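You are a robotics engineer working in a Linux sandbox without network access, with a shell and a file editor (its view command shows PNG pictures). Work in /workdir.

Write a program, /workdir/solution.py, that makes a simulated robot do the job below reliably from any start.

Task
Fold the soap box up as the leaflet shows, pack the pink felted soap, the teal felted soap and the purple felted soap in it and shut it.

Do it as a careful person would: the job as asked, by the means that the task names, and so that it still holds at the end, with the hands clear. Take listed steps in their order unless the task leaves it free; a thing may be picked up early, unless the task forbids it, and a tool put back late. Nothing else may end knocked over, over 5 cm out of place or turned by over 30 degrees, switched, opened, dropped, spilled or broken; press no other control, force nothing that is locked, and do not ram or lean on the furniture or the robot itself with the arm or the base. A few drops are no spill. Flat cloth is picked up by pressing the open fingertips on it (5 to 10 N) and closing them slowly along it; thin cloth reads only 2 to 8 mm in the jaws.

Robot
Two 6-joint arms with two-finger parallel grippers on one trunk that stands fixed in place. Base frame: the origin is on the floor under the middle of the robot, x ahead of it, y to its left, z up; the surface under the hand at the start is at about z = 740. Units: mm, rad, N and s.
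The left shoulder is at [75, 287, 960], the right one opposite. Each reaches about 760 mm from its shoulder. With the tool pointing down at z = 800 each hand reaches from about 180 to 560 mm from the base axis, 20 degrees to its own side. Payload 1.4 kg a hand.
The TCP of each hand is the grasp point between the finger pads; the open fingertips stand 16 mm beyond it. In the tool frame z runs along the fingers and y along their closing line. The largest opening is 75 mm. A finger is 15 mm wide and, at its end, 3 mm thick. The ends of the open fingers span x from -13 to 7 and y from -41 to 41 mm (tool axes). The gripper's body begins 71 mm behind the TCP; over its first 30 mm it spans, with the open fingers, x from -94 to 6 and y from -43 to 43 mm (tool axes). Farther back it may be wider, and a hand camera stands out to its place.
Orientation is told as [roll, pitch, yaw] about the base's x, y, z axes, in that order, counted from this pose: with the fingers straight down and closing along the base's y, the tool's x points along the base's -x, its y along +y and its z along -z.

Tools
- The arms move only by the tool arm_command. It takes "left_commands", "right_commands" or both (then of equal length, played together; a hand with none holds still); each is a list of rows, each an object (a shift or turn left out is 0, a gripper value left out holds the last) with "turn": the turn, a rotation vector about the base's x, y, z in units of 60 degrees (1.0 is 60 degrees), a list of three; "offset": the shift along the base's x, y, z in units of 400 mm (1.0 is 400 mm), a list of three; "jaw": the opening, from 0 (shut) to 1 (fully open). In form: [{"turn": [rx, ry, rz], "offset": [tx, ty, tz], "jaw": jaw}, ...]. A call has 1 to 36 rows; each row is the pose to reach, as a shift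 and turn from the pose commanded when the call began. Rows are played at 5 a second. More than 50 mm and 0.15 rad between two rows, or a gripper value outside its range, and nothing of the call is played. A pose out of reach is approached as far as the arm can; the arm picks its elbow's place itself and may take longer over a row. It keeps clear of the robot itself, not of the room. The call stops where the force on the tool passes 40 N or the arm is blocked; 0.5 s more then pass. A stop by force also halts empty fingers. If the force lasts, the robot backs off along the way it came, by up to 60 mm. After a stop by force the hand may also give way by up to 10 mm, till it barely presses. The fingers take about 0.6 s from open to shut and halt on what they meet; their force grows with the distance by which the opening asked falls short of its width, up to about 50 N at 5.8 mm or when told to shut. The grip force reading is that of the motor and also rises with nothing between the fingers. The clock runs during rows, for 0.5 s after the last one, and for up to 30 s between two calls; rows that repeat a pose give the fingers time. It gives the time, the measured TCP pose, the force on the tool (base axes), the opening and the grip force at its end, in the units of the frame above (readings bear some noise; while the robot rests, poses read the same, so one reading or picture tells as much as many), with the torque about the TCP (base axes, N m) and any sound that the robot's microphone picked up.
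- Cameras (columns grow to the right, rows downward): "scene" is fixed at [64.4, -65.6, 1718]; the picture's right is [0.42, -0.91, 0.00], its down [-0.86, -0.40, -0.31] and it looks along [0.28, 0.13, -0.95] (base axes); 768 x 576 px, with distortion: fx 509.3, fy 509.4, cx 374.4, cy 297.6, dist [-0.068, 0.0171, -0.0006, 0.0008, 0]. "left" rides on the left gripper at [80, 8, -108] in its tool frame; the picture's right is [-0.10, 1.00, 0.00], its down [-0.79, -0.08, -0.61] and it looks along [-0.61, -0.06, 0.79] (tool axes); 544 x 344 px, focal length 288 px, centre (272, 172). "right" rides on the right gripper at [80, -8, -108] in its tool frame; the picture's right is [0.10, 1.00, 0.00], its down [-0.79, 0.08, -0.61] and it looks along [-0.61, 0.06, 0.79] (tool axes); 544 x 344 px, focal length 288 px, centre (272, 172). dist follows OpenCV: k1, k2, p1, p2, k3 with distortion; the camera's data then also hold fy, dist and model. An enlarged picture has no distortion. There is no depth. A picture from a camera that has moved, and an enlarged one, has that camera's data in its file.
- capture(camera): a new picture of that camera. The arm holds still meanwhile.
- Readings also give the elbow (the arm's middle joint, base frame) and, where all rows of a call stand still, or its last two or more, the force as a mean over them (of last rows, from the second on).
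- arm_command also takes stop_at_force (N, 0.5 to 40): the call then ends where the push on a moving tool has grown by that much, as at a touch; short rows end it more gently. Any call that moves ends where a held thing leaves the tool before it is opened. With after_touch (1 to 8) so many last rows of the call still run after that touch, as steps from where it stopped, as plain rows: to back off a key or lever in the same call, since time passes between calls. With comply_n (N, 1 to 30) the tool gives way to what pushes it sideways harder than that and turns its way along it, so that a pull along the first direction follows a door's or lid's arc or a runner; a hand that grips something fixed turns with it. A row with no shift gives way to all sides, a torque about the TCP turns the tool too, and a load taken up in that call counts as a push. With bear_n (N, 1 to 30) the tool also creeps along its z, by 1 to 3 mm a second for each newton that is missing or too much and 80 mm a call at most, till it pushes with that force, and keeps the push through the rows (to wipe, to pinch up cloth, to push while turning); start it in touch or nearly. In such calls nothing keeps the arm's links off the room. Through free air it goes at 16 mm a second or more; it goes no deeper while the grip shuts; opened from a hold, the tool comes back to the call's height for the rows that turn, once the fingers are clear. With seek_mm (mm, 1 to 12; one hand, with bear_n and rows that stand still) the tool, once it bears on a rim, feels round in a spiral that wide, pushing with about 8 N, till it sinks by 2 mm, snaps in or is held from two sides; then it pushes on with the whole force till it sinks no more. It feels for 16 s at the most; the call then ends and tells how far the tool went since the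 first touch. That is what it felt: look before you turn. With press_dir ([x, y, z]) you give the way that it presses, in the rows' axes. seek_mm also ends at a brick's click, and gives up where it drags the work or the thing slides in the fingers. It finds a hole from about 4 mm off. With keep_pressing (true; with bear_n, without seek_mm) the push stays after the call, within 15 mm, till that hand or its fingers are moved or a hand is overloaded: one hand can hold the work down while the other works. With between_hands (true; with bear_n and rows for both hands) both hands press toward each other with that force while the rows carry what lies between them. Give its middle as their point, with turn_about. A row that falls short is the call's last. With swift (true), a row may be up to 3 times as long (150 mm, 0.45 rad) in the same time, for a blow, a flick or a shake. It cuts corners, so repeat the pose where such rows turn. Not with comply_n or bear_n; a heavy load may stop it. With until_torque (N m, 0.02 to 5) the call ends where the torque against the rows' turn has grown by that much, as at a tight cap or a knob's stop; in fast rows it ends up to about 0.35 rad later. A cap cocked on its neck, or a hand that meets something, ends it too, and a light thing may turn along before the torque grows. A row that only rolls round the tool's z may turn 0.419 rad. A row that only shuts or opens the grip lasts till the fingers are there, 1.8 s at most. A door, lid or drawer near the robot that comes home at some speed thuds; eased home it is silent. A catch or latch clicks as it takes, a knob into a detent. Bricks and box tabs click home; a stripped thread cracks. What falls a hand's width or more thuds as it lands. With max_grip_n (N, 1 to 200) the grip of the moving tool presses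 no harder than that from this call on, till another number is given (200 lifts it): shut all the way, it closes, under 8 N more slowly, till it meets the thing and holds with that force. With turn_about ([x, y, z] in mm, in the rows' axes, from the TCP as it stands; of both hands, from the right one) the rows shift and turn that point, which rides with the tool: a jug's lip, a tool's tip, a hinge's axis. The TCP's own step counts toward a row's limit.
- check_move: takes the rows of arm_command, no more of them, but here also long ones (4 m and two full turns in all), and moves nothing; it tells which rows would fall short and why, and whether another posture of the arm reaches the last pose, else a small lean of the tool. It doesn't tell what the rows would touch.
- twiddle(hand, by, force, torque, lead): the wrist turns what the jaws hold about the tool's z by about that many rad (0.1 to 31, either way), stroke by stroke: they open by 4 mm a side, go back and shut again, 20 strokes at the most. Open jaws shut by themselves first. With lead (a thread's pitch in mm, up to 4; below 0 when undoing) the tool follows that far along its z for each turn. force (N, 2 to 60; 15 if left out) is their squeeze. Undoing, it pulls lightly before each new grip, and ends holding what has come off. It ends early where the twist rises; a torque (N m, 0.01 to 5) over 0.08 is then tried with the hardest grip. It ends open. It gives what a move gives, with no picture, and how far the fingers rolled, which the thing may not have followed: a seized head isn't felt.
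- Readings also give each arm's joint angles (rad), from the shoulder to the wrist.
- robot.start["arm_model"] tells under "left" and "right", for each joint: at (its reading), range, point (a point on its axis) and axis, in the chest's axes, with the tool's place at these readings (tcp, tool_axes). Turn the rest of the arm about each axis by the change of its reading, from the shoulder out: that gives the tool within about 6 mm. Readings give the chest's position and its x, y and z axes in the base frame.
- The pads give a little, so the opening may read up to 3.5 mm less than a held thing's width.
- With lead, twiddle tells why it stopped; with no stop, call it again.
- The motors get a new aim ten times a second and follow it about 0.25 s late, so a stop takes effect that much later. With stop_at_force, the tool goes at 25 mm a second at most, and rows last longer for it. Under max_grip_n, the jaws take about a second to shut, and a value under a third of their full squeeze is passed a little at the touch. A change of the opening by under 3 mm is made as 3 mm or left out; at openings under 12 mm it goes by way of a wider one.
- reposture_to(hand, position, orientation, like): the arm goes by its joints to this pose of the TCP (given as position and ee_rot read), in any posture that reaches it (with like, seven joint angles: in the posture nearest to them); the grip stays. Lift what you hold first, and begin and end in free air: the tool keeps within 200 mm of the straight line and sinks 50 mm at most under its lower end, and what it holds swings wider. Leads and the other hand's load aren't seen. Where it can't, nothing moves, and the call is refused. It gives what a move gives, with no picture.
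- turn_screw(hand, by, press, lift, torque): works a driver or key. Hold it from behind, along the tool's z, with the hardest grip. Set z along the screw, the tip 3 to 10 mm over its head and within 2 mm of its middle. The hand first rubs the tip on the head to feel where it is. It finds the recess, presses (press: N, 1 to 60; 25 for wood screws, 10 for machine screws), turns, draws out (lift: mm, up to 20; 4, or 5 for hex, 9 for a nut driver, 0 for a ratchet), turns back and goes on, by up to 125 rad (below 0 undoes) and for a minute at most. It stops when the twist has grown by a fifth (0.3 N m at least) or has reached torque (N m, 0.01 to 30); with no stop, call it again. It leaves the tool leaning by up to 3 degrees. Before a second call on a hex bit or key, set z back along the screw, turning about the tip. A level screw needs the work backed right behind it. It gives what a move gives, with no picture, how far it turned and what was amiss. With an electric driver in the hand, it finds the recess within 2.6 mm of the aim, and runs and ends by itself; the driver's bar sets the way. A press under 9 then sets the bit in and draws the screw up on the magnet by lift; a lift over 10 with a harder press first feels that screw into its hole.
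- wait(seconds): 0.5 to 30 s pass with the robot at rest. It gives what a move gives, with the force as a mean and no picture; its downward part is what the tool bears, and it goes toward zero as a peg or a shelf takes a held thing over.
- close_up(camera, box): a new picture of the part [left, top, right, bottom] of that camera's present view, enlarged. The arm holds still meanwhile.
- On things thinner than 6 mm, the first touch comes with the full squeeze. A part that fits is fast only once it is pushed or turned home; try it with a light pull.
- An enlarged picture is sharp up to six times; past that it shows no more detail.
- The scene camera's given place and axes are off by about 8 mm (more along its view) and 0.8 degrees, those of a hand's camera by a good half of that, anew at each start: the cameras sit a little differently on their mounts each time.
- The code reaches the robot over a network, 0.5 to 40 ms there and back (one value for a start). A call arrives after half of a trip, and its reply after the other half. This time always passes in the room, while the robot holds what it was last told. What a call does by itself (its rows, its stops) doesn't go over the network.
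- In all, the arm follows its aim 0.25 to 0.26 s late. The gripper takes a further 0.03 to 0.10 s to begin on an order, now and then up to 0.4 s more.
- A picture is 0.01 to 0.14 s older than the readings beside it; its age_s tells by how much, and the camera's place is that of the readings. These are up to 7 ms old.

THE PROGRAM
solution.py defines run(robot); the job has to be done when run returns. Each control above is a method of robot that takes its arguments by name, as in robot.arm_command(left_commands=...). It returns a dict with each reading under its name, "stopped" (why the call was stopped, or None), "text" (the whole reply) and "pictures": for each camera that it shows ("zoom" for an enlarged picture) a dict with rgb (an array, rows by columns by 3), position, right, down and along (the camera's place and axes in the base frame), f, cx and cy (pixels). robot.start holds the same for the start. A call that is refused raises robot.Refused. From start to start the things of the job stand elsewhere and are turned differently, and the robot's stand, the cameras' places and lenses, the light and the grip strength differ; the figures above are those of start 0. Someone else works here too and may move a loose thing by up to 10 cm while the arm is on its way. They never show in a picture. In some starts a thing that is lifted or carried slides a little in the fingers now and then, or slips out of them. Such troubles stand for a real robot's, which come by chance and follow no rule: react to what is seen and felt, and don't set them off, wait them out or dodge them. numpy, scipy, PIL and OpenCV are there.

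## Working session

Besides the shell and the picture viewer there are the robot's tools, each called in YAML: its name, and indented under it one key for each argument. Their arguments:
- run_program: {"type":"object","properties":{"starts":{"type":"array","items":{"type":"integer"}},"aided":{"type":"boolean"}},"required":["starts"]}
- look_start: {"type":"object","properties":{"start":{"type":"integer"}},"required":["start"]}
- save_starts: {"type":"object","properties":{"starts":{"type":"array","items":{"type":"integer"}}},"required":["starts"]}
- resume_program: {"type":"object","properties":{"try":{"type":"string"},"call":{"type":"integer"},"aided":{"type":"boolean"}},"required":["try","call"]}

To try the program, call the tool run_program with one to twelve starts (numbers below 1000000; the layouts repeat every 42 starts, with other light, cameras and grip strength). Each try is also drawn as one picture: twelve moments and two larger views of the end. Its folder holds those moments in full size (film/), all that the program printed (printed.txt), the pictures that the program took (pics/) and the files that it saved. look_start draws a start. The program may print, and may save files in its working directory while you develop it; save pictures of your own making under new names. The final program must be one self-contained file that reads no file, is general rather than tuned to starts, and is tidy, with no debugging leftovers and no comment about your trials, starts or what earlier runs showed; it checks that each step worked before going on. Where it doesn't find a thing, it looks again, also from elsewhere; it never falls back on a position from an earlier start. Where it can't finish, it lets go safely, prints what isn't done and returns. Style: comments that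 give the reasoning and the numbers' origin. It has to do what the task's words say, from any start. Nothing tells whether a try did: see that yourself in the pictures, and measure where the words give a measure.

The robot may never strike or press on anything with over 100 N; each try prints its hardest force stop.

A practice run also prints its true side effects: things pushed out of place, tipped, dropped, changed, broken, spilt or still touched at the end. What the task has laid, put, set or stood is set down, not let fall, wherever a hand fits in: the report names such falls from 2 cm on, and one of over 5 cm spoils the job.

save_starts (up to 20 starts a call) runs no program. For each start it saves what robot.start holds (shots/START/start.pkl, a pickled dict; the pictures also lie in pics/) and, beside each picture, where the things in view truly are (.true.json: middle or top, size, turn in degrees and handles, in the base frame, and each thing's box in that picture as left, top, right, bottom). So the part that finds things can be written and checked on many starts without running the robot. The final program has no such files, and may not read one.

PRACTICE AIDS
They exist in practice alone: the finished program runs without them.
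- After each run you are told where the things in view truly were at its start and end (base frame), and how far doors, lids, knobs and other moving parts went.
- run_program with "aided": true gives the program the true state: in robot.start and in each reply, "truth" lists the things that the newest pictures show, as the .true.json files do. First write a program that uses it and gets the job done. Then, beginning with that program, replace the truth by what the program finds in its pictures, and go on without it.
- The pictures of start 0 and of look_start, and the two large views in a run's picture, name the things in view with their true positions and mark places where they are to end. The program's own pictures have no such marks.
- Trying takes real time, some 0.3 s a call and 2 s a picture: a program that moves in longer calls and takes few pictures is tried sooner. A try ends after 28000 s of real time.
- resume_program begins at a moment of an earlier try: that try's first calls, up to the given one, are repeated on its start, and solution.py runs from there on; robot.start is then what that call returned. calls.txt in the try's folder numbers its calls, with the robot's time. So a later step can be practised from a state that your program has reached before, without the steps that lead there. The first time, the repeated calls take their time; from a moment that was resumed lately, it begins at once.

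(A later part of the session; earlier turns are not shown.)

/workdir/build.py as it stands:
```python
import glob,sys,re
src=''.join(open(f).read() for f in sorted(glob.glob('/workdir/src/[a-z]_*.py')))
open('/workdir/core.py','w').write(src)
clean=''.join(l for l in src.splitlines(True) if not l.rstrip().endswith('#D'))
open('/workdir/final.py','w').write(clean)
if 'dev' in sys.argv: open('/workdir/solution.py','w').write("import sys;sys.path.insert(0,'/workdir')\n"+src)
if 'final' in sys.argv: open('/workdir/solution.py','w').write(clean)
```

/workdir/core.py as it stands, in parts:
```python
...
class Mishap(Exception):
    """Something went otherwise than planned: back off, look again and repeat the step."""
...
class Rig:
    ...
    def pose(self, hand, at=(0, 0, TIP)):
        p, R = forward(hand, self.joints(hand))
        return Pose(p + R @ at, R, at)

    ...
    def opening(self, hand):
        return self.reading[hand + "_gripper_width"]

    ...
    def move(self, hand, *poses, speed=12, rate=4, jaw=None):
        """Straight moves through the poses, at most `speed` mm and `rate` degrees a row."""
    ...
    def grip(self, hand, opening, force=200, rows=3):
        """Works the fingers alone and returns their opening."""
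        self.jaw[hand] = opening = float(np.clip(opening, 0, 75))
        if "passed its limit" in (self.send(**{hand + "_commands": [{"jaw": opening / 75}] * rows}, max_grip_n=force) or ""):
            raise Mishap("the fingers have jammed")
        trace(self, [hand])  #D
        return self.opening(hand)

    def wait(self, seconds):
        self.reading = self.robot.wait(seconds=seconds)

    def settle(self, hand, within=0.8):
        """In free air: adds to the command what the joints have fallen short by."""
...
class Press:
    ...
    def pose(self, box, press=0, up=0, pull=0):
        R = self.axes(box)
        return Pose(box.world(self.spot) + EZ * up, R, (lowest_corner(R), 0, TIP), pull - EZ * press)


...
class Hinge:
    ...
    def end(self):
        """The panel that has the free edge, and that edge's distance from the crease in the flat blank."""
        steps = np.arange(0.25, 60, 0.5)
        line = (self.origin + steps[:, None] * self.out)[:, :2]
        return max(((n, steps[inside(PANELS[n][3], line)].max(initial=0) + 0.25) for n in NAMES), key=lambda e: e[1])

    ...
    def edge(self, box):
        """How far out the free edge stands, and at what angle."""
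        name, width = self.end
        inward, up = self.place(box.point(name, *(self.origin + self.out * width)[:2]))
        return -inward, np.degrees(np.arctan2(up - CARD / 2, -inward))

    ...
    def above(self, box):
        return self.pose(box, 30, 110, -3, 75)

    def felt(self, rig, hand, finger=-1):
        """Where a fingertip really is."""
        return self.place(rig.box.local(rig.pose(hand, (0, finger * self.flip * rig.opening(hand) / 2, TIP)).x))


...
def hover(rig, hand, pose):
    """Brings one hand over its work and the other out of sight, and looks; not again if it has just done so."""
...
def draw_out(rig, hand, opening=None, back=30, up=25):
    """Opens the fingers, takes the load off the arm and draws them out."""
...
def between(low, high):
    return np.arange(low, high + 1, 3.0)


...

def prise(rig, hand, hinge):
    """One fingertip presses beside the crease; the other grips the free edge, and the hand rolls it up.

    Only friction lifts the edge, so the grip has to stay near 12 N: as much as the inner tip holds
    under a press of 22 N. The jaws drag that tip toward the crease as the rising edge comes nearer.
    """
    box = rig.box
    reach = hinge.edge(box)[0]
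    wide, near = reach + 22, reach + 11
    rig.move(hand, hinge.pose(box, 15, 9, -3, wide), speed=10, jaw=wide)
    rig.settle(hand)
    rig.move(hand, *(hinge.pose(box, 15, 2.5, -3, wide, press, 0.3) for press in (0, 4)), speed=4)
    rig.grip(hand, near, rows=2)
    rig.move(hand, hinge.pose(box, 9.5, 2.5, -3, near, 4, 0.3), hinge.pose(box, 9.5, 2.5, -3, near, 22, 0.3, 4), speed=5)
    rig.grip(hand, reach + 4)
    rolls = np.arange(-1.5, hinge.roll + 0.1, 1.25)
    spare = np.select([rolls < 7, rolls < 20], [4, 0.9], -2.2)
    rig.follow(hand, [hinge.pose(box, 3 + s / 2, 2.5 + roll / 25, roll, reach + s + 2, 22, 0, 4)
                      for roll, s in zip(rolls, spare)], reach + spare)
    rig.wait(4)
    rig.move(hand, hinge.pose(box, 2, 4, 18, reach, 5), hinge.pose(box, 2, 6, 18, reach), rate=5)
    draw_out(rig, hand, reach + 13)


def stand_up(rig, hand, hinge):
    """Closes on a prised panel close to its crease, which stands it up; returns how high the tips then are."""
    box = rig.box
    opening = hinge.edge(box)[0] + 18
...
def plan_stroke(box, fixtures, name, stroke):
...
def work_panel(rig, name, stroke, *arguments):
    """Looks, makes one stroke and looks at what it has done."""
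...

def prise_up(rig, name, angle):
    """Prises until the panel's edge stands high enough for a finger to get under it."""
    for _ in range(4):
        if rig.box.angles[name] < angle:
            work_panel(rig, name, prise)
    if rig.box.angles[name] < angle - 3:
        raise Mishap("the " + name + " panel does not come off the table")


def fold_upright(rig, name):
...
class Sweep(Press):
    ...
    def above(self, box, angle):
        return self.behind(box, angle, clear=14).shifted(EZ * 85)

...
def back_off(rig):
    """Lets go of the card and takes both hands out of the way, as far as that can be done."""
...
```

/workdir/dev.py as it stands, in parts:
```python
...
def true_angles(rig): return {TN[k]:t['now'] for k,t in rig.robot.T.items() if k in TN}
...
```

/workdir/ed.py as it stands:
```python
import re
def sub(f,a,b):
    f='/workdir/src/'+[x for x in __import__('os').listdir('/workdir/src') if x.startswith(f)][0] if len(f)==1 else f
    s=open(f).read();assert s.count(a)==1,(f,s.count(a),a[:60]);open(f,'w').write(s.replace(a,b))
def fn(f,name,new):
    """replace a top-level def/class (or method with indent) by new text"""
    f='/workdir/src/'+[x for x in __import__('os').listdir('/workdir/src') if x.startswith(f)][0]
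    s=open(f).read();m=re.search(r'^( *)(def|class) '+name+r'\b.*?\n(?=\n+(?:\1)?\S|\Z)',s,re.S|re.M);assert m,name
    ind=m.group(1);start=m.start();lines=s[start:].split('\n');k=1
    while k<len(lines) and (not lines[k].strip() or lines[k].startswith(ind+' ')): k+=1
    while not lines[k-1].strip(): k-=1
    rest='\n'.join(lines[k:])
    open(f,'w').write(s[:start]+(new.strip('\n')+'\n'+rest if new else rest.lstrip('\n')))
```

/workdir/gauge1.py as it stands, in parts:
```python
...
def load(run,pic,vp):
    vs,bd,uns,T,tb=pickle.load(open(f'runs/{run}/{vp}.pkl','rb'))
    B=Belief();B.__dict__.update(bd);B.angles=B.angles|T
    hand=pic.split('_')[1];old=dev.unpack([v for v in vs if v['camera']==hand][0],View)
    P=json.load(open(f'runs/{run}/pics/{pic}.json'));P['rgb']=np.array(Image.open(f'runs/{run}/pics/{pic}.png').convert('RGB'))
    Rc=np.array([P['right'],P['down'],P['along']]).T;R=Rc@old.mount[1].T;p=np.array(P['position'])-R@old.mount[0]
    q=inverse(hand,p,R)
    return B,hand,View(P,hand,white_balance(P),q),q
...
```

```bash
cd /workdir && cat src/a_geom.py | head -150
```

```text
"""Folds the soap box as its leaflet shows, packs the three soaps and shuts it.

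The card's outline is fitted to every picture. That tells where the box lies and how far each crease
is folded, and it calibrates the arms and cameras. A crease keeps about 0.63 of the angle at which it
was held for some seconds, less 5 degrees, so every panel is bent well past its place.
"""
import contextlib
import functools
import itertools
import re
from collections import namedtuple

import cv2
import numpy as np
from scipy.ndimage import gaussian_filter, map_coordinates, maximum_filter1d
from scipy.spatial.distance import cdist
from scipy.spatial.transform import Rotation
from dev import *  #D

HANDS = ("left", "right")
TABLE = 740.0
EX, EY, EZ = np.eye(3)


class GiveUp(Exception):
    """A step has failed and cannot be repaired."""


class Mishap(Exception):
    """Something went otherwise than planned: back off, look again and repeat the step."""


def vec(*x):
    return np.array(x, float)


def unit(x):
    return np.asarray(x, float) / np.linalg.norm(x)


def sin(deg):
    return np.sin(np.radians(deg))


def cos(deg):
    return np.cos(np.radians(deg))


def level(deg):
    return vec(cos(deg), sin(deg), 0)


def rot(rotvec):
    return cv2.Rodrigues(np.asarray(rotvec, float))[0]


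def turn(axis, deg):
    return rot(np.asarray(axis, float) * np.radians(deg))


def rotvec(R):
    return Rotation.from_matrix(R).as_rotvec()


def aim(along, closing):
    """Tool axes for fingers that point `along` and close as near to `closing` as that allows."""
    z = unit(along)
    y = unit(closing - z * (z @ closing))
    return np.c_[np.cross(y, z), y, z]


# ---------------------------------------------------------------- the arms
# Link lengths and ranges are those of robot.start["arm_model"], without its locked third joint.

SIDE = {"left": -1, "right": 1}
DOWN = np.diag([-1.0, 1, -1])
Q_MIN = vec(-2.583, -1.536, 0.035, -1.536, 0.035, -2.059)
Q_MAX = vec(3.019, 2.059, 3.054, 1.536, 3.107, 2.059)
Q_SQUARE = vec(0, 0, np.pi / 2, np.pi / 2, np.pi / 2, 0)
WRIST_TO_TCP = vec(44, 0, 166.3)


def shoulder(hand):
    return vec(60, -300 * SIDE[hand], 960)


def links(hand, q):
    """Place and axes of the six links; the last is the tool."""
    s, d = SIDE[hand], q - Q_SQUARE
    R1 = rot(EZ * s * d[0])
    R2 = R1 @ rot(EY * d[1])
    R3 = R2 @ rot(EY * d[2])
    R4 = R3 @ rot(EY * d[3])
    R5 = R4 @ rot(-EX * s * d[4])
    R6 = R5 @ rot(-EZ * s * d[5]) @ DOWN
    p1 = shoulder(hand)
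    p2 = p1 + R1 @ [20, 0, 0]
    p3 = p2 + R2 @ [0, 0, 264]
    p4 = p3 + R3 @ [245, 0, 60]
    p5 = p4 + R4 @ [0, 0, -74]
    return [(p1, R1), (p2, R2), (p3, R3), (p4, R4), (p5, R5), (p5 + R6 @ WRIST_TO_TCP, R6)]


def forward(hand, q):
    return links(hand, q)[5]


def inverse(hand, p, R):
    """Joint angles (elbow up) for a tool pose, or None beyond the arm's length."""
    s = SIDE[hand]
    w = p - R @ WRIST_TO_TCP - shoulder(hand)
    swing = np.arctan2(w[1], w[0])
    Q = rot(-EZ * swing) @ R @ DOWN
    pitch = np.arctan2(Q[0, 2], Q[2, 2])
    x = np.hypot(w[0], w[1]) - 20 + 74 * np.sin(pitch)
    z = w[2] + 74 * np.cos(pitch)
    k = (264 ** 2 + x * x + z * z - 245 ** 2 - 60 ** 2) / (2 * 264 * np.hypot(x, z))
    if abs(k) > 1:
        return None
    upper = np.arctan2(x, z) - np.arccos(k)
    fore = np.arctan2(x - 264 * np.sin(upper), z - 264 * np.cos(upper)) - np.arctan2(245, 60)
    lean, roll = np.arcsin(np.clip(-Q[1, 2], -1, 1)), np.arctan2(Q[1, 0], Q[1, 1])
    return Q_SQUARE + [s * swing, upper, fore - upper, pitch - fore, -s * lean, -s * roll]


def joint_room(q):
    """Radians to the nearest end of a joint's range."""
    return -1.0 if q is None else min((q - Q_MIN).min(), (Q_MAX - q).min())


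def jacobian(hand, q, point):
    """Motion (mm, rad) of a point that rides with the tool, for each radian of each joint."""
    L, s = links(hand, q), SIDE[hand]
    axes = np.array([s * L[0][1][:, 2], L[1][1][:, 1], L[2][1][:, 1], L[3][1][:, 1],
                     -s * L[4][1][:, 0], -s * L[4][1][:, 2]])
    pivots = np.array([L[i][0] for i in (0, 1, 2, 3, 4, 4)])
    return np.c_[np.cross(axes, point - pivots), axes].T


# ---------------------------------------------------------------- the blank
# Box frame: origin under the middle of the base, u (x) to the far side wall, v (y) to the lid.
# The outline was measured in enlarged pictures of the flat blank.

CARD = 2.7
HALF = 86.5
WALL = 47.0


def mirrored(outline):
    return [(-u, v) for u, v in outline[::-1]]
```

```bash
cd /workdir && ls shots | head -70 | tr '\n' ' '; ls shots/100 shots/100/pics; python3 - <<'E'
import json,glob
R={}
for d in glob.glob('shots/*'):
    s=int(d.split('/')[1])
    f=glob.glob(d+'/pics/*scene*.true.json')
    if not f: continue
    T=json.load(open(f[0]))
    T=T if isinstance(T,list) else T.get('things',T)
    for t in T:
        if t['name']=='soap box': R[s%42]=(round(t['centre'][0]),round(t['centre'][1]),round(t['yaw']))
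print(' '.join(f'{k}:{v[0]},{v[1]},{v[2]}' for k,v in sorted(R.items())))
E
ls runs | tail -8
```

```text
0 1 10 100 101 102 103 104 105 106 107 108 109 11 110 111 112 113 114 115 116 117 118 119 12 120 121 122 123 124 125 126 127 128 129 13 130 131 132 133 134 135 136 137 138 139 14 140 141 142 143 144 145 146 147 148 149 15 150 151 152 153 154 155 156 157 158 159 16 17 shots/100:
pics
start.pkl

shots/100/pics:
000_left.json
000_left.png
000_left.true.json
000_right.json
000_right.png
000_right.true.json
000_scene.json
000_scene.png
000_scene.true.json
0:305,120,0 1:519,224,12 2:417,170,13 3:380,135,21 4:302,13,-21 5:396,147,-29 6:403,215,20 7:487,129,32 8:384,-4,-4 9:351,162,-2 10:384,286,-6 11:545,94,29 12:430,87,3 13:420,207,7 14:487,94,-12 15:345,225,-24 16:538,225,16 17:477,161,7 18:376,223,6 19:413,176,-7 20:387,31,33 21:307,229,-4 22:472,132,21 23:373,81,27 24:389,152,15 25:388,188,-5 26:325,199,-13 27:475,64,13 28:393,34,3 29:406,71,9 30:346,91,2 31:363,178,-10 32:350,131,1 33:429,10,-19 34:384,141,9 35:421,87,14 36:423,169,26 37:422,200,9 38:407,160,40 39:448,188,7 40:418,165,11 41:467,166,2
085_start18
086_start0
086_start11
086_start14
086_start18
086_start7
087_start0
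087_start14
```

```bash
cd /workdir && cat > x1.py <<'E'
import os
def prise2(rig, hand, hinge, N, press, shove, share=0.3):
    box = rig.box
    reach = hinge.edge(box)[0];width=hinge.end[1]
    wide = reach + 22;out=[]
    rig.move(hand, hinge.pose(box, 15, 9, -3, wide), speed=10, jaw=wide)
    rig.settle(hand)
    def T(): 
        rig.robot.capture(camera=hand);a,b=hinge.felt(rig, hand),hinge.felt(rig, hand, 1)
        out.append('%.0f/%.0f,%.0fN,%.0f,%.0f'%(np.degrees(np.arctan2(b[1]-a[1],a[0]-b[0])),true_angles(rig).get(hinge.name,-9),rig.reading[hand+"_gripper_force"],a[0],rig.opening(hand)-reach))
    rig.move(hand, *(hinge.pose(box, 15, 2.5, -3, wide, f, share) for f in (0, 4)), speed=4)
    near=reach+14
    rig.grip(hand, near, rows=2)
    rig.move(hand, hinge.pose(box, 11, 2.5, -3, near, 4, share), hinge.pose(box, 11, 2.5, -3, near, press, share, shove), speed=5)
    a,b=hinge.felt(rig, hand),hinge.felt(rig, hand, 1);out.append('dz%.1f'%(a[1]-b[1]))
    w=rig.grip(hand, 0, force=N, rows=5);T();w=max(w,reach)
    for roll in (3,9,15,21,28,hinge.roll):
        rig.move(hand, hinge.pose(box, w-reach-1, 2.5+roll/25, roll, w, press, 0, shove), rate=1.5, speed=8);T()
        if rig.opening(hand)<reach-12: break
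    rig.grip(hand, reach+6)
    rig.move(hand, hinge.pose(box, 2, 4, 18, reach, 5), hinge.pose(box, 2, 6, 18, reach), rate=5)
    draw_out(rig, hand,reach+13);log('R',N,press,shove,hinge.name,hand[0],hinge.flip,hinge.lean,*out)
P=[(10,22,3),(12,24,3),(14,28,3)];k=int(os.getcwd().split('start')[-1])
for name in ('near','far','top','near wing','far wing','flap'):
    m,hand,hinge,_=plan_stroke(rig.box,rig.fixtures,name,prise);k+=1
    if m>3:
        try:
            hover(rig,hand,hinge.above(rig.box));rig.unsure[name,]=between(0,30);prise2(rig,hand,hinge,*P[k%3]);hover(rig,hand,hinge.above(rig.box))
        except Mishap as e: log('R',name,e);back_off(rig)
E
python3 build.py dev
```

```text
(no output)
```

run_program:
  starts: [12,34,29]
  aided: true

```text
start 12: the program ran to its end; ended at 280 s after 188 calls; force stops 0; side effects: none; picture: runs/088_start12/film.png
truly, at the start (base frame, mm): soap box middle [430.0, 87.0, 741.0], turned 3.0 degrees; pink felted soap middle [366.0, -332.0, 755.0], turned 0.0 degrees; soap box inside top [430.0, 89.0, 743.0], turned 3.0 degrees; teal felted soap middle [365.0, -247.0, 755.0], turned 0.0 degrees; purple felted soap middle [365.0, -162.0, 755.0], turned 0.0 degrees; soap box left side middle [320.0, 81.0, 741.0], turned to 0.0 degrees (shut 90.0, open 0.0); soap tray middle [365.0, -247.0, 746.0], turned 0.0 degrees; soap box left back ear middle [315.0, 191.0, 741.0], turned to 0.0 degrees (shut 90.0, open 0.0); soap box left front ear middle [327.0, -31.0, 741.0], turned to -0.0 degrees (shut 90.0, open 0.0); soap box back wall middle [424.0, 197.0, 741.0], turned to -0.0 degrees (shut 90.0, open 0.0); soap box front wall middle [436.0, -23.0, 741.0], turned to -0.0 degrees (shut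 90.0, open 0.0); soap box wall top middle [438.0, -50.0, 741.0], turned to -0.0 degrees (shut 90.0, open 0.0); soap box inner wall middle [439.0, -76.0, 741.0], turned to 0.0 degrees (shut 90.0, open 0.0); soap box left lid wing middle [318.0, 300.0, 741.0], turned to 0.0 degrees (shut 90.0, open 0.0); soap box right side middle [540.0, 93.0, 741.0], turned to 0.0 degrees (shut 90.0, open 0.0); soap box lid middle [419.0, 302.0, 741.0], turned to 0.0 degrees (shut 90.0, open 0.0)
truly, at the end (base frame, mm): soap box middle [402.0, 86.0, 742.0], turned 4.0 degrees; pink felted soap middle [366.0, -332.0, 755.0], turned 0.0 degrees; soap box inside top [402.0, 88.0, 743.0], turned 4.0 degrees; teal felted soap middle [365.0, -247.0, 755.0], turned 0.0 degrees; purple felted soap middle [365.0, -162.0, 755.0], turned 0.0 degrees; soap box lid flap middle [383.0, 401.0, 742.0], turned to 0.1 degrees (shut 90.0, open 0.0); soap box lid middle [389.0, 301.0, 741.0], turned to 0.0 degrees (shut 90.0, open 0.0); soap box left lid wing middle [289.0, 298.0, 747.0], turned to 16.8 degrees (shut 90.0, open 0.0); soap box right lid wing middle [488.0, 310.0, 744.0], turned to 9.4 degrees (shut 90.0, open 0.0); soap box back wall middle [395.0, 196.0, 741.0], turned to 0.0 degrees (shut 90.0, open 0.0); soap box left back ear middle [286.0, 189.0, 746.0], turned to 0.0 degrees (shut 90.0, open 0.0); soap box right back ear middle [505.0, 202.0, 742.0], turned to 0.7 degrees (shut 90.0, open 0.0); soap box left side middle [292.0, 79.0, 746.0], turned to 10.3 degrees (shut 90.0, open 0.0); soap box right side middle [512.0, 93.0, 742.0], turned to 0.0 degrees (shut 90.0, open 0.0); soap tray middle [365.0, -247.0, 746.0], turned 0.0 degrees; leaflet middle [707.0, 102.0, 888.0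], turned -92.0 degrees
truly, parts that move: soap box left side turns from 90 (shut) to 0 (open) degrees: 0 at the start, 0 to 27.4 on the way, 10.3 at the end; soap box left back ear turns from 90 (shut) to 0 (open) degrees: 0 at the start, 0 to 0 on the way, 0 at the end; soap box left front ear turns from 90 (shut) to 0 (open) degrees: -0 at the start, -0 to -0 on the way, -0 at the end; soap box back wall turns from 90 (shut) to 0 (open) degrees: -0 at the start, -0 to -0 on the way, 0 at the end; soap box front wall turns from 90 (shut) to 0 (open) degrees: -0 at the start, -0.1 to -0 on the way, -0 at the end; soap box wall top turns from 90 (shut) to 0 (open) degrees: -0 at the start, -0 to 17.3 on the way, 2.3 at the end; soap box inner wall turns from 90 (shut) to 0 (open) degrees: 0 at the start, -0.1 to 15.3 on the way, 3.3 at the end; soap box left lid wing turns from 90 (shut) to 0 (open) degrees: 0 at the start, 0 to 39.7 on the way, 16.8 at the end

start 34: the program ran to its end; ended at 276 s after 200 calls; force stops 0; side effects: none; picture: runs/088_start34/film.png
truly, at the start (base frame, mm): soap box middle [384.0, 141.0, 741.0], turned 9.0 degrees; pink felted soap middle [308.0, -156.0, 755.0], turned -165.0 degrees; soap box inside top [384.0, 143.0, 743.0], turned 9.0 degrees; teal felted soap middle [330.0, -239.0, 755.0], turned -165.0 degrees; purple felted soap middle [352.0, -321.0, 755.0], turned -165.0 degrees; soap box left front ear middle [293.0, 14.0, 741.0], turned to -0.0 degrees (shut 90.0, open 0.0); soap box left side middle [276.0, 125.0, 741.0], turned to 0.0 degrees (shut 90.0, open 0.0); soap box front wall middle [401.0, 32.0, 741.0], turned to -0.0 degrees (shut 90.0, open 0.0); soap box wall top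 middle [405.0, 6.0, 741.0], turned to -0.0 degrees (shut 90.0, open 0.0); soap box inner wall middle [409.0, -20.0, 741.0], turned to 0.0 degrees (shut 90.0, open 0.0); soap box left back ear middle [259.0, 233.0, 741.0], turned to 0.0 degrees (shut 90.0, open 0.0); soap tray middle [330.0, -239.0, 746.0], turned -165.0 degrees; soap box back wall middle [368.0, 250.0, 741.0], turned to -0.0 degrees (shut 90.0, open 0.0); soap box right front ear middle [510.0, 47.0, 741.0], turned to -0.0 degrees (shut 90.0, open 0.0); soap box right side middle [493.0, 158.0, 741.0], turned to 0.0 degrees (shut 90.0, open 0.0); soap box left lid wing middle [253.0, 342.0, 741.0], turned to 0.0 degrees (shut 90.0, open 0.0)
truly, at the end (base frame, mm): soap box middle [377.0, 144.0, 742.0], turned 9.0 degrees; pink felted soap middle [308.0, -156.0, 755.0], turned -165.0 degrees; soap box inside top [376.0, 146.0, 743.0], turned 9.0 degrees; teal felted soap middle [330.0, -239.0, 755.0], turned -165.0 degrees; purple felted soap middle [352.0, -321.0, 755.0], turned -165.0 degrees; soap box lid flap middle [327.0, 455.0, 747.0], turned to 17.2 degrees (shut 90.0, open 0.0); soap box lid middle [343.0, 357.0, 741.0], turned to -0.0 degrees (shut 90.0, open 0.0); soap box right lid wing middle [441.0, 376.0, 744.0], turned to 6.3 degrees (shut 90.0, open 0.0); soap box left lid wing middle [243.0, 344.0, 742.0], turned to 0.3 degrees (shut 90.0, open 0.0); soap box back wall middle [359.0, 253.0, 741.0], turned to 0.0 degrees (shut 90.0, open 0.0); soap box left back ear middle [253.0, 236.0, 750.0], turned to 0.0 degrees (shut 90.0, open 0.0); soap box right back ear middle [468.0, 270.0, 743.0], turned to 0.0 degrees (shut 90.0, open 0.0); soap box left side middle [270.0, 127.0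, 750.0], turned to 22.2 degrees (shut 90.0, open 0.0); soap box right side middle [485.0, 162.0, 743.0], turned to 4.5 degrees (shut 90.0, open 0.0); leaflet middle [635.0, 206.0, 888.0], turned -90.0 degrees; soap tray middle [330.0, -239.0, 746.0], turned -165.0 degrees
truly, parts that move: soap box left front ear turns from 90 (shut) to 0 (open) degrees: -0 at the start, -0 to -0 on the way, -0 at the end; soap box left side turns from 90 (shut) to 0 (open) degrees: 0 at the start, 0 to 46.8 on the way, 22.2 at the end; soap box front wall turns from 90 (shut) to 0 (open) degrees: -0 at the start, -0.1 to -0 on the way, -0 at the end; soap box wall top turns from 90 (shut) to 0 (open) degrees: -0 at the start, -0 to 14.9 on the way, 1.1 at the end; soap box inner wall turns from 90 (shut) to 0 (open) degrees: 0 at the start, -0.1 to 30 on the way, 9.2 at the end; soap box left back ear turns from 90 (shut) to 0 (open) degrees: 0 at the start, 0 to 0 on the way, 0 at the end; soap box back wall turns from 90 (shut) to 0 (open) degrees: -0 at the start, -0.1 to 0.1 on the way, 0 at the end; soap box right front ear turns from 90 (shut) to 0 (open) degrees: -0 at the start, -0 to -0 on the way, 0 at the end

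start 29: the program ran to its end; ended at 291 s after 216 calls; force stops 0; side effects: none; picture: runs/088_start29/film.png
truly, at the start (base frame, mm): soap box middle [406.0, 71.0, 741.0], turned 9.0 degrees; pink felted soap middle [526.0, -221.0, 755.0], turned -103.0 degrees; soap box inside top [406.0, 73.0, 743.0], turned 9.0 degrees; teal felted soap middle [609.0, -240.0, 755.0], turned -103.0 degrees; purple felted soap middle [691.0, -259.0, 755.0], turned -103.0 degrees; soap box left side middle [297.0, 54.0, 741.0], turned to 0.0 degrees (shut 90.0, open 0.0); soap box left back ear middle [281.0, 163.0, 741.0], turned to 0.0 degrees (shut 90.0, open 0.0); soap box back wall middle [389.0, 180.0, 741.0], turned to -0.0 degrees (shut 90.0, open 0.0); soap box left front ear middle [314.0, -57.0, 741.0], turned to -0.0 degrees (shut 90.0, open 0.0); soap box front wall middle [423.0, -38.0, 741.0], turned to -0.0 degrees (shut 90.0, open 0.0); soap box left lid wing middle [274.0, 272.0, 741.0], turned to 0.0 degrees (shut 90.0, open 0.0); soap box lid middle [373.0, 284.0, 741.0], turned to 0.0 degrees (shut 90.0, open 0.0); soap box right side middle [515.0, 88.0, 741.0], turned to 0.0 degrees (shut 90.0, open 0.0); soap box wall top middle [427.0, -64.0, 741.0], turned to -0.0 degrees (shut 90.0, open 0.0); soap box right back ear middle [498.0, 196.0, 741.0], turned to 0.0 degrees (shut 90.0, open 0.0); soap box inner wall middle [431.0, -90.0, 741.0], turned to 0.0 degrees (shut 90.0, open 0.0)
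truly, at the end (base frame, mm): soap box middle [399.0, 68.0, 742.0], turned 9.0 degrees; pink felted soap middle [526.0, -221.0, 755.0], turned -103.0 degrees; soap box inside top [398.0, 70.0, 743.0], turned 9.0 degrees; teal felted soap middle [609.0, -240.0, 755.0], turned -103.0 degrees; purple felted soap middle [691.0, -259.0, 755.0], turned -103.0 degrees; soap box lid flap middle [349.0, 379.0, 748.0], turned to 18.5 degrees (shut 90.0, open 0.0); soap box lid middle [364.0, 280.0, 741.0], turned to 0.0 degrees (shut 90.0, open 0.0); soap box left lid wing middle [266.0, 268.0, 747.0], turned to 18.6 degrees (shut 90.0, open 0.0); soap box right lid wing middle [462.0, 299.0, 747.0], turned to 16.1 degrees (shut 90.0, open 0.0); soap box back wall middle [381.0, 177.0, 742.0], turned to -0.0 degrees (shut 90.0, open 0.0); soap box left back ear middle [274.0, 159.0, 749.0], turned to 0.0 degrees (shut 90.0, open 0.0); soap box right back ear middle [489.0, 194.0, 748.0], turned to 0.0 degrees (shut 90.0, open 0.0); soap box left side middle [291.0, 51.0, 749.0], turned to 18.2 degrees (shut 90.0, open 0.0); soap box right side middle [507.0, 85.0, 748.0], turned to 16.4 degrees (shut 90.0, open 0.0); leaflet middle [704.0, 130.0, 888.0], turned -86.0 degrees; soap box front wall middle [416.0, -41.0, 741.0], turned to -0.0 degrees (shut 90.0, open 0.0)
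truly, parts that move: soap box left side turns from 90 (shut) to 0 (open) degrees: 0 at the start, 0 to 44.8 on the way, 18.2 at the end; soap box left back ear turns from 90 (shut) to 0 (open) degrees: 0 at the start, 0 to 0 on the way, 0 at the end; soap box back wall turns from 90 (shut) to 0 (open) degrees: -0 at the start, -0.1 to -0 on the way, -0 at the end; soap box left front ear turns from 90 (shut) to 0 (open) degrees: -0 at the start, -0 to -0 on the way, 0 at the end; soap box front wall turns from 90 (shut) to 0 (open) degrees: -0 at the start, -0.1 to -0 on the way, -0 at the end; soap box left lid wing turns from 90 (shut) to 0 (open) degrees: 0 at the start, 0 to 45.3 on the way, 18.6 at the end; soap box lid turns from 90 (shut) to 0 (open) degrees: 0 at the start, 0 to 0.1 on the way, 0 at the end; soap box right side turns from 90 (shut) to 0 (open) degrees: 0 at the start, 0 to 41.9 on the way, 16.4 at the end
```

```bash
cd /workdir; for d in runs/088*; do echo $d; grep "^R" $d/log.txt | cut -c1-220; done
```

```text
runs/088_start12
R 12 24 3 near l -1 0 dz3.0 -3/-0,8N,10,12 3/7,12N,9,10 9/15,9N,10,10 15/21,10N,10,7 21/27,9N,9,5 26/10,0N,9,-17
R 14 28 3 far l -1 0 dz1.7 0/-0,30N,-31,-47 0/-0,31N,-29,-47
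R 10 22 3 top l -1 7 dz2.2 -2/0,8N,5,8 3/3,6N,5,8 9/6,8N,2,5 15/10,10N,1,2 21/13,7N,1,2 28/17,8N,-1,-1 32/2,0N,2,-24
R 12 24 3 near wing l 1 0 dz2.4 -3/0,11N,6,5 3/6,11N,5,5 9/14,9N,3,5 15/20,10N,2,5 21/27,8N,1,4 29/35,8N,-1,3 36/40,7N,-7,-1
R 14 28 3 far wing l 1 0 dz3.4 -4/0,15N,15,14 2/9,13N,16,13 8/16,11N,17,13 14/24,10N,16,11 0/9,4N,15,-39
R 10 22 3 flap l 1 0 dz1.6 -0/0,5N,-4,-6 1/0,0N,-8,-26
runs/088_start29
R 10 22 3 near l -1 0 dz2.6 -3/0,7N,9,11 2/6,7N,9,10 9/14,10N,8,10 15/21,7N,8,9 20/28,8N,8,9 27/37,8N,7,7 34/45,6N,7,6
R 12 24 3 far l 1 0 dz2.8 -3/-0,8N,10,11 3/7,14N,10,11 8/13,12N,10,10 14/21,9N,10,10 20/28,10N,9,8 28/36,8N,8,6 34/42,8N,6,3
R 14 28 3 top r -1 7 dz2.2 -2/0,12N,6,5 2/3,11N,8,5 7/6,9N,7,4 13/9,14N,8,4 19/13,12N,8,4 27/14,10N,6,2 34/13,9N,4,-1
R 10 22 3 near wing l 1 0 dz2.4 -3/0,10N,7,8 3/7,9N,5,8 10/15,7N,5,7 16/22,9N,4,7 22/29,7N,3,6 28/37,7N,2,6 36/45,6N,2,5
R 12 24 3 far wing l 1 0 dz3.0 -3/0,11N,13,14 3/9,8N,12,13 9/17,14N,12,12 15/24,11N,12,12 21/32,10N,10,10 28/40,8N,8,8 31/16,0N,10,-35
R 14 28 3 flap l 1 0 dz2.0 -2/0,11N,9,9 3/6,9N,8,9 8/13,14N,8,8 14/20,12N,8,8 20/27,10N,9,7 27/35,12N,8,6 34/42,10N,7,4
runs/088_start34
R 14 28 3 near l -1 0 dz2.6 -3/0,14N,8,12 3/8,13N,9,11 9/14,10N,8,11 15/23,15N,8,10 21/30,11N,8,9 28/38,11N,6,8 36/47,9N,5,6
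R 10 22 3 far l -1 -7 dz3.0 -3/-0,10N,11,11 4/8,9N,10,10 9/15,6N,10,10 15/22,9N,8,8 17/4,0N,9,-37
R 12 24 3 top l -1 0 dz2.2 -2/0,15N,6,8 3/3,14N,7,8 9/7,12N,5,8 14/11,9N,5,8 20/14,11N,5,6 28/15,9N,4,4 34/15,8N,3,2
R 14 28 3 near wing l -1 -7 dz2.1 -2/0,16N,5,9 4/8,14N,4,9 10/13,12N,3,9 14/0,0N,3,-17
R 10 22 3 far wing l 1 0 dz3.3 -3/0,13N,14,13 3/9,11N,14,13 9/16,8N,13,13 14/6,0N,12,-4 17/6,0N,11,-38
R 12 24 3 flap l 1 0 dz2.3 -3/0,11N,9,9 2/6,10N,8,8 8/13,8N,9,8 13/20,10N,9,8 20/27,10N,8,7 27/35,10N,9,6 33/43,8N,9,5
```

```bash
cd /workdir && cat > e.py <<'E'
from ed import *
fn('f','prise','''def prise(rig, hand, hinge):
    """One fingertip presses beside the crease; the other grips the free edge, and the hand rolls it up.

    Only friction lifts the edge. That takes a grip of 11 N, which the inner tip holds under a press of 24 N.
    The edge may slip off, so the crease is given time to set on the way: the next stroke reaches deeper.
    """
    box = rig.box
    reach = hinge.edge(box)[0]
    wide, near = reach + 22, reach + 14
    rig.move(hand, hinge.pose(box, 15, 9, -3, wide), speed=10, jaw=wide)
    rig.settle(hand)
    rig.move(hand, *(hinge.pose(box, 15, 2.5, -3, wide, press, 0.3) for press in (0, 4)), speed=4)
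    rig.grip(hand, near, rows=2)
    rig.move(hand, hinge.pose(box, 11, 2.5, -3, near, 4, 0.3), hinge.pose(box, 11, 2.5, -3, near, 24, 0.2, 3), speed=5)
    opening = rig.grip(hand, 0, 11, 5)
    out = ['%.0f' % (opening - reach)]  #D
    for roll in (8, 14, 22, hinge.roll):
        if rig.opening(hand) < reach - 10:
            break
        rig.move(hand, hinge.pose(box, max(opening - reach - 1, 3), 2.5 + roll / 25, roll, opening, 24, 0, 3), rate=1.5, speed=8)
        rig.wait(3)
        rig.robot.capture(camera=hand)  #D
        out.append('%.0f,%.0fN,%.0f,%.0f' % (true_angles(rig).get(hinge.name, -9), rig.reading[hand + "_gripper_force"], hinge.felt(rig, hand)[0], rig.opening(hand) - reach))  #D
    log('R', hinge.name, hand[0], hinge.flip, hinge.lean, *out)  #D
    rig.move(hand, rig.pose(hand, rig.goal[hand].at), jaw=min(rig.opening(hand) + 12, 75), speed=20, rate=10)
    draw_out(rig, hand, reach + 16)
''')
fn('f','prise_up','''def prise_up(rig, name, angle):
    """Prises until the panel's edge stands high enough for a finger to get under it."""
    misses = 0
    while (before := rig.box.angles[name]) < angle - misses:
        if misses == 4:
            raise Mishap("the " + name + " panel does not come off the table")
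        work_panel(rig, name, prise)
        misses += rig.box.angles[name] < before + 3
''')
E
python3 e.py && cat > x1.py <<'E'
for name in ('near','far','top','near wing','far wing','flap'):
    for k in range(4):
        m,hand,hinge,_=plan_stroke(rig.box,rig.fixtures,name,prise)
        if m>0 and rig.box.angles[name]<23:
            try:
                hover(rig,hand,hinge.above(rig.box));a=rig.box.angles[name];rig.unsure[name,]=between(a-3,a+33);prise(rig,hand,hinge);hover(rig,hand,hinge.above(rig.box))
            except Mishap as e: log('R',name,e);back_off(rig)
E
python3 build.py dev
```

```text
(no output)
```

run_program:
  starts: [12,34,19]
  aided: true

```text
start 12: the program ran to its end; ended at 737 s after 411 calls; force stops 0; side effects: none; picture: runs/089_start12/film.png
truly, at the start (base frame, mm): soap box middle [430.0, 87.0, 741.0], turned 3.0 degrees; pink felted soap middle [366.0, -332.0, 755.0], turned 0.0 degrees; soap box inside top [430.0, 89.0, 743.0], turned 3.0 degrees; teal felted soap middle [365.0, -247.0, 755.0], turned 0.0 degrees; purple felted soap middle [365.0, -162.0, 755.0], turned 0.0 degrees; soap box left side middle [320.0, 81.0, 741.0], turned to 0.0 degrees (shut 90.0, open 0.0); soap tray middle [365.0, -247.0, 746.0], turned 0.0 degrees; soap box left back ear middle [315.0, 191.0, 741.0], turned to 0.0 degrees (shut 90.0, open 0.0); soap box left front ear middle [327.0, -31.0, 741.0], turned to -0.0 degrees (shut 90.0, open 0.0); soap box back wall middle [424.0, 197.0, 741.0], turned to -0.0 degrees (shut 90.0, open 0.0); soap box front wall middle [436.0, -23.0, 741.0], turned to -0.0 degrees (shut 90.0, open 0.0); soap box wall top middle [438.0, -50.0, 741.0], turned to -0.0 degrees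 (shut 90.0, open 0.0); soap box inner wall middle [439.0, -76.0, 741.0], turned to 0.0 degrees (shut 90.0, open 0.0); soap box left lid wing middle [318.0, 300.0, 741.0], turned to 0.0 degrees (shut 90.0, open 0.0); soap box right side middle [540.0, 93.0, 741.0], turned to 0.0 degrees (shut 90.0, open 0.0); soap box lid middle [419.0, 302.0, 741.0], turned to 0.0 degrees (shut 90.0, open 0.0)
truly, at the end (base frame, mm): soap box middle [445.0, 88.0, 742.0], turned 6.0 degrees; pink felted soap middle [366.0, -332.0, 755.0], turned 0.0 degrees; soap box inside top [445.0, 90.0, 743.0], turned 6.0 degrees; teal felted soap middle [365.0, -247.0, 755.0], turned 0.0 degrees; purple felted soap middle [365.0, -162.0, 755.0], turned 0.0 degrees; soap box lid flap middle [414.0, 400.0, 752.0], turned to 32.2 degrees (shut 90.0, open 0.0); soap box lid middle [424.0, 303.0, 741.0], turned to -0.0 degrees (shut 90.0, open 0.0); soap box left lid wing middle [326.0, 296.0, 750.0], turned to 28.8 degrees (shut 90.0, open 0.0); soap box right lid wing middle [523.0, 316.0, 742.0], turned to 0.1 degrees (shut 90.0, open 0.0); soap box back wall middle [434.0, 198.0, 741.0], turned to 0.0 degrees (shut 90.0, open 0.0); soap box left back ear middle [328.0, 187.0, 753.0], turned to 0.4 degrees (shut 90.0, open 0.0); soap box right back ear middle [543.0, 208.0, 742.0], turned to 0.9 degrees (shut 90.0, open 0.0); soap box left side middle [338.0, 78.0, 753.0], turned to 28.9 degrees (shut 90.0, open 0.0); soap box right side middle [554.0, 99.0, 742.0], turned to 0.0 degrees (shut 90.0, open 0.0); soap tray middle [365.0, -247.0, 746.0], turned 0.0 degrees; leaflet middle [707.0, 102.0, 888.0], turned -92.0 degrees
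truly, parts that move: soap box left side turns from 90 (shut) to 0 (open) degrees: 0 at the start, -0.1 to 56.1 on the way, 28.9 at the end; soap box left back ear turns from 90 (shut) to 0 (open) degrees: 0 at the start, 0 to 0.4 on the way, 0.4 at the end; soap box left front ear turns from 90 (shut) to 0 (open) degrees: -0 at the start, -0 to 0.2 on the way, 0.1 at the end; soap box back wall turns from 90 (shut) to 0 (open) degrees: -0 at the start, -0.1 to -0 on the way, 0 at the end; soap box front wall turns from 90 (shut) to 0 (open) degrees: -0 at the start, -0.1 to 0.1 on the way, -0 at the end; soap box wall top turns from 90 (shut) to 0 (open) degrees: -0 at the start, -0 to 23 on the way, 8.2 at the end; soap box inner wall turns from 90 (shut) to 0 (open) degrees: 0 at the start, -0.1 to 27.2 on the way, 10.8 at the end; soap box left lid wing turns from 90 (shut) to 0 (open) degrees: 0 at the start, 0 to 55.3 on the way, 28.8 at the end

start 34: the program ran to its end; ended at 573 s after 328 calls; force stops 0; side effects: none; picture: runs/089_start34/film.png
truly, at the start (base frame, mm): soap box middle [384.0, 141.0, 741.0], turned 9.0 degrees; pink felted soap middle [308.0, -156.0, 755.0], turned -165.0 degrees; soap box inside top [384.0, 143.0, 743.0], turned 9.0 degrees; teal felted soap middle [330.0, -239.0, 755.0], turned -165.0 degrees; purple felted soap middle [352.0, -321.0, 755.0], turned -165.0 degrees; soap box left front ear middle [293.0, 14.0, 741.0], turned to -0.0 degrees (shut 90.0, open 0.0); soap box left side middle [276.0, 125.0, 741.0], turned to 0.0 degrees (shut 90.0, open 0.0); soap box front wall middle [401.0, 32.0, 741.0], turned to -0.0 degrees (shut 90.0, open 0.0); soap box wall top middle [405.0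, 6.0, 741.0], turned to -0.0 degrees (shut 90.0, open 0.0); soap box inner wall middle [409.0, -20.0, 741.0], turned to 0.0 degrees (shut 90.0, open 0.0); soap box left back ear middle [259.0, 233.0, 741.0], turned to 0.0 degrees (shut 90.0, open 0.0); soap tray middle [330.0, -239.0, 746.0], turned -165.0 degrees; soap box back wall middle [368.0, 250.0, 741.0], turned to -0.0 degrees (shut 90.0, open 0.0); soap box right front ear middle [510.0, 47.0, 741.0], turned to -0.0 degrees (shut 90.0, open 0.0); soap box right side middle [493.0, 158.0, 741.0], turned to 0.0 degrees (shut 90.0, open 0.0); soap box left lid wing middle [253.0, 342.0, 741.0], turned to 0.0 degrees (shut 90.0, open 0.0)
truly, at the end (base frame, mm): soap box middle [389.0, 158.0, 742.0], turned 10.0 degrees; pink felted soap middle [308.0, -156.0, 755.0], turned -165.0 degrees; soap box inside top [389.0, 160.0, 743.0], turned 10.0 degrees; teal felted soap middle [330.0, -239.0, 755.0], turned -165.0 degrees; purple felted soap middle [352.0, -321.0, 755.0], turned -165.0 degrees; soap box lid flap middle [335.0, 467.0, 751.0], turned to 29.6 degrees (shut 90.0, open 0.0); soap box lid middle [352.0, 370.0, 741.0], turned to 0.0 degrees (shut 90.0, open 0.0); soap box left lid wing middle [254.0, 356.0, 749.0], turned to 23.9 degrees (shut 90.0, open 0.0); soap box right lid wing middle [448.0, 390.0, 750.0], turned to 29.1 degrees (shut 90.0, open 0.0); soap box back wall middle [370.0, 267.0, 742.0], turned to 0.0 degrees (shut 90.0, open 0.0); soap box left back ear middle [266.0, 248.0, 754.0], turned to 0.0 degrees (shut 90.0, open 0.0); soap box right back ear middle [479.0, 286.0, 742.0], turned to 0.0 degrees (shut 90.0, open 0.0); soap box left side middle [285.0, 140.0, 754.0],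 turned to 33.1 degrees (shut 90.0, open 0.0); soap box right side middle [498.0, 178.0, 742.0], turned to 0.0 degrees (shut 90.0, open 0.0); leaflet middle [635.0, 206.0, 888.0], turned -90.0 degrees; soap tray middle [330.0, -239.0, 746.0], turned -165.0 degrees
truly, parts that move: soap box left front ear turns from 90 (shut) to 0 (open) degrees: -0 at the start, -0 to -0 on the way, -0 at the end; soap box left side turns from 90 (shut) to 0 (open) degrees: 0 at the start, 0 to 62.4 on the way, 33.1 at the end; soap box front wall turns from 90 (shut) to 0 (open) degrees: -0 at the start, -0.2 to 0.2 on the way, -0 at the end; soap box wall top turns from 90 (shut) to 0 (open) degrees: -0 at the start, -0 to 25.1 on the way, 10.5 at the end; soap box inner wall turns from 90 (shut) to 0 (open) degrees: 0 at the start, 0 to 47 on the way, 23.5 at the end; soap box left back ear turns from 90 (shut) to 0 (open) degrees: 0 at the start, 0 to 0 on the way, 0 at the end; soap box back wall turns from 90 (shut) to 0 (open) degrees: -0 at the start, -0.1 to 0.1 on the way, 0 at the end; soap box right front ear turns from 90 (shut) to 0 (open) degrees: -0 at the start, -0 to 0.1 on the way, 0 at the end

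start 19: the program ran to its end; ended at 777 s after 445 calls; force stops 1, the hardest at 40 N; side effects: none; picture: runs/089_start19/film.png
truly, at the start (base frame, mm): soap box middle [413.0, 176.0, 741.0], turned -7.0 degrees; pink felted soap middle [439.0, -92.0, 755.0], turned 161.0 degrees; soap box inside top [413.0, 178.0, 743.0], turned -7.0 degrees; teal felted soap middle [411.0, -172.0, 755.0], turned 161.0 degrees; purple felted soap middle [383.0, -252.0, 755.0], turned 161.0 degrees; soap tray middle [411.0, -172.0, 746.0], turned 161.0 degrees; soap box left front ear middle [289.0, 79.0, 741.0], turned to -0.0 degrees (shut 90.0, open 0.0); soap box wall top middle [395.0, 40.0, 741.0], turned to -0.0 degrees (shut 90.0, open 0.0); soap box left side middle [304.0, 191.0, 741.0], turned to 0.0 degrees (shut 90.0, open 0.0); soap box front wall middle [399.0, 67.0, 741.0], turned to -0.0 degrees (shut 90.0, open 0.0); soap box inner wall middle [392.0, 14.0, 741.0], turned to 0.0 degrees (shut 90.0, open 0.0); soap box left back ear middle [318.0, 299.0, 741.0], turned to 0.0 degrees (shut 90.0, open 0.0); soap box right front ear middle [508.0, 51.0, 741.0], turned to -0.0 degrees (shut 90.0, open 0.0); soap box back wall middle [427.0, 286.0, 741.0], turned to -0.0 degrees (shut 90.0, open 0.0); soap box right side middle [522.0, 162.0, 741.0], turned to 0.0 degrees (shut 90.0, open 0.0); soap box right back ear middle [536.0, 271.0, 741.0], turned to 0.0 degrees (shut 90.0, open 0.0)
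truly, at the end (base frame, mm): soap box middle [386.0, 184.0, 742.0], turned -9.0 degrees; pink felted soap middle [439.0, -92.0, 755.0], turned 161.0 degrees; soap box inside top [387.0, 185.0, 743.0], turned -9.0 degrees; teal felted soap middle [411.0, -172.0, 755.0], turned 161.0 degrees; purple felted soap middle [383.0, -252.0, 755.0], turned 161.0 degrees; soap box lid flap middle [434.0, 492.0, 752.0], turned to 34.5 degrees (shut 90.0, open 0.0); soap box lid middle [419.0, 396.0, 741.0], turned to 0.0 degrees (shut 90.0, open 0.0); soap box right lid wing middle [516.0, 385.0, 751.0], turned to 30.8 degrees (shut 90.0, open 0.0); soap box left lid wing middle [324.0, 414.0, 752.0], turned to 35.2 degrees (shut 90.0, open 0.0); soap box back wall middle [403.0, 293.0, 742.0], turned to 0.1 degrees (shut 90.0, open 0.0); soap box right back ear middle [508.0, 276.0, 755.0], turned to -0.0 degrees (shut 90.0, open 0.0); soap box left back ear middle [297.0, 309.0, 751.0], turned to -0.0 degrees (shut 90.0, open 0.0); soap box right side middle [491.0, 168.0, 755.0], turned to 34.8 degrees (shut 90.0, open 0.0); soap box left side middle [280.0, 200.0, 751.0], turned to 24.5 degrees (shut 90.0, open 0.0); soap box front wall middle [370.0, 75.0, 742.0], turned to -0.3 degrees (shut 90.0, open 0.0)
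truly, parts that move: soap box left front ear turns from 90 (shut) to 0 (open) degrees: -0 at the start, -0.1 to -0 on the way, -0.1 at the end; soap box wall top turns from 90 (shut) to 0 (open) degrees: -0 at the start, -0 to 14.9 on the way, 0.9 at the end; soap box left side turns from 90 (shut) to 0 (open) degrees: 0 at the start, 0 to 49.8 on the way, 24.5 at the end; soap box front wall turns from 90 (shut) to 0 (open) degrees: -0 at the start, -0.4 to 0.4 on the way, -0.3 at the end; soap box inner wall turns from 90 (shut) to 0 (open) degrees: 0 at the start, 0 to 58.9 on the way, 31 at the end; soap box left back ear turns from 90 (shut) to 0 (open) degrees: 0 at the start, 0 to 0 on the way, -0 at the end; soap box right front ear turns from 90 (shut) to 0 (open) degrees: -0 at the start, -0 to -0 on the way, -0 at the end; soap box back wall turns from 90 (shut) to 0 (open) degrees: -0 at the start, -0.1 to 0.1 on the way, 0.1 at the end
```

```bash
cd /workdir; for d in runs/089*; do echo $d; grep -A1 "^R" $d/log.txt | grep -v "^--" | sed -E 's/ +/ /g; s/seen.*\|//' | paste - - | cut -c1-200; done
```

```text
runs/089_start12
R near l -1 0 9 0,0N,2,-47	43  (441 89 4) 
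R near l -1 0 12 13,10N,12,11 20,8N,14,11 29,8N,16,10 42,6N,16,5	70  (443 88 4) near=20
R near l -1 0 12 33,8N,9,6 37,6N,6,-1 44,11N,7,-2 56,10N,13,-3	97  (447 89 5) near=29
R far l -1 0 -47	115  (447 89 5) 
R far l -1 0 -47	130  (447 89 5) 
R far l -1 0 -47	145  (448 88 5) 
R far l -1 0 -47	160  (447 88 5) 
R top r -1 7 10 6,11N,9,9 10,8N,10,8 15,7N,9,7 20,8N,9,6	R top a pose is out of reach
193  (447 89 5) top=6 inner=2	R top r -1 7 8 12,11N,8,6 16,8N,7,5 20,9N,4,3 23,8N,0,-0
R top a pose is out of reach	222  (447 89 5) top=8 inner=5
R top r -1 7 7 15,8N,8,6 18,10N,5,3 22,8N,3,-0 20,11N,-2,-5	R top a pose is out of reach
251  (446 94 6) inner=9	R top r -1 7 7 13,10N,5,4 17,7N,5,3 21,6N,2,0 22,8N,-1,-2
R top a pose is out of reach	280  (446 93 6) top=22 inner=27
R near wing l 1 0 9 14,10N,6,8 21,8N,5,8 30,8N,2,5 16,0N,-2,-38	307  (447 93 5) NW=16
R near wing l 1 0 10 29,9N,6,7 36,9N,2,4 44,8N,-1,1 55,8N,-3,-2	332  (447 92 5) NW=29
R far wing l 1 0 13 12,7N,15,10 0,29N,17,-38	356  (445 91 6) 
R flap l 1 0 13 14,9N,14,13 21,10N,14,12 30,9N,14,11 45,7N,14,8	384  (445 91 6) flap=22
R flap l 1 0 13 36,7N,9,6 40,8N,6,1 48,8N,4,-2 61,11N,5,-3	411  (445 88 6) flap=32
runs/089_start19
R near l 1 0 14 15,7N,13,14 23,8N,12,13 34,11N,11,11 50,8N,9,8	64  (417 176 -7) near=25
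R far l 1 0 8 12,10N,6,7 19,7N,6,7 6,41N,6,-47	91  (409 177 -8) far=6
R far l 1 0 8 19,9N,6,5 25,7N,6,4 33,10N,3,2 45,8N,1,-1	118  (405 178 -8) far=22
R far a move was cut short	143  (402 180 -9) far=24
R far l 1 0 8 38,8N,6,4 43,13N,2,-4 52,11N,2,-4 65,8N,1,-4	170  (398 180 -10) far=35
R top l -1 0 8 6,8N,7,7 10,9N,5,4 14,10N,3,2 15,8N,1,-2	200  (398 179 -10) top=2 inner=10
R top l -1 0 7 6,10N,6,6 10,6N,7,6 12,8N,4,1 7,14N,1,-6	227  (400 185 -9) inner=20
R top l -1 0 7 5,11N,3,1 6,9N,2,-1 6,13N,-1,-7 3,11N,-2,-11	254  (402 191 -9) inner=31
R near wing l 1 0 10 14,10N,8,10 21,7N,7,9 31,6N,7,8 47,8N,6,6	283  (403 191 -9) NW=23
R near wing l 1 0 10 38,10N,6,7 44,12N,3,2 52,10N,0,-1 64,13N,-2,-3	310  (403 190 -10) NW=35
R far wing l 1 0 11 14,9N,11,11 5,9N,10,-38	334  (401 190 -9) FW=5
R far wing l 1 0 12 16,10N,10,10 23,7N,9,10 31,10N,6,5 42,8N,7,2	361  (397 189 -9) FW=20
R far wing l 1 0 13 35,10N,9,7 42,10N,7,4 46,7N,5,-2 58,12N,9,-3	388  (387 188 -9) FW=31
R flap l 1 0 9 12,7N,8,9 19,12N,6,7 28,9N,6,6 38,9N,2,0	418  (387 189 -9) flap=17
R flap l 1 0 11 31,10N,10,10 39,9N,9,9 48,7N,10,8 65,8N,9,4	445  (386 184 -9) flap=34
runs/089_start34
R near l -1 0 9 13,11N,7,9 20,9N,7,8 8,8N,4,-47	49  (396 146 10) near=8
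R near l -1 0 12 22,10N,7,9 27,11N,4,5 37,6N,4,4 46,10N,-1,-4	76  (402 147 10) near=22
R near l -1 0 13 37,6N,8,9 44,10N,5,5 51,8N,3,1 62,13N,-0,-4	102  (407 148 10) near=33
R top l -1 0 11 7,8N,8,10 11,10N,7,10 17,10N,8,9 25,7N,7,7	132  (407 150 10) top=9 inner=7
R top l -1 0 10 15,9N,7,7 19,10N,4,4 22,10N,2,-2 19,12N,1,-7	159  (405 160 10) inner=15
R top l -1 0 9 14,10N,2,1 16,10N,-0,-4 19,7N,1,-4 18,8N,-1,-7	186  (405 165 11) inner=24
R near wing l -1 0 11 14,12N,7,10 22,8N,5,10 32,8N,4,9 48,6N,2,6	215  (406 165 10) NW=24
R far wing l -1 0 14 16,7N,13,13 23,8N,13,12 33,7N,11,11 17,44N,16,-38	245  (402 165 10) FW=17
R far wing l 1 0 13 33,6N,12,9 39,9N,7,3 46,6N,7,-0 55,12N,11,-5	275  (389 162 10) FW=29
R flap l 1 0 10 12,13N,8,8 19,11N,8,7 28,7N,8,6 41,7N,7,4	301  (388 163 10) flap=19
R flap l 1 0 10 33,10N,10,7 38,10N,6,2 45,12N,5,-2 57,11N,6,-2	328  (389 158 10) flap=30
```

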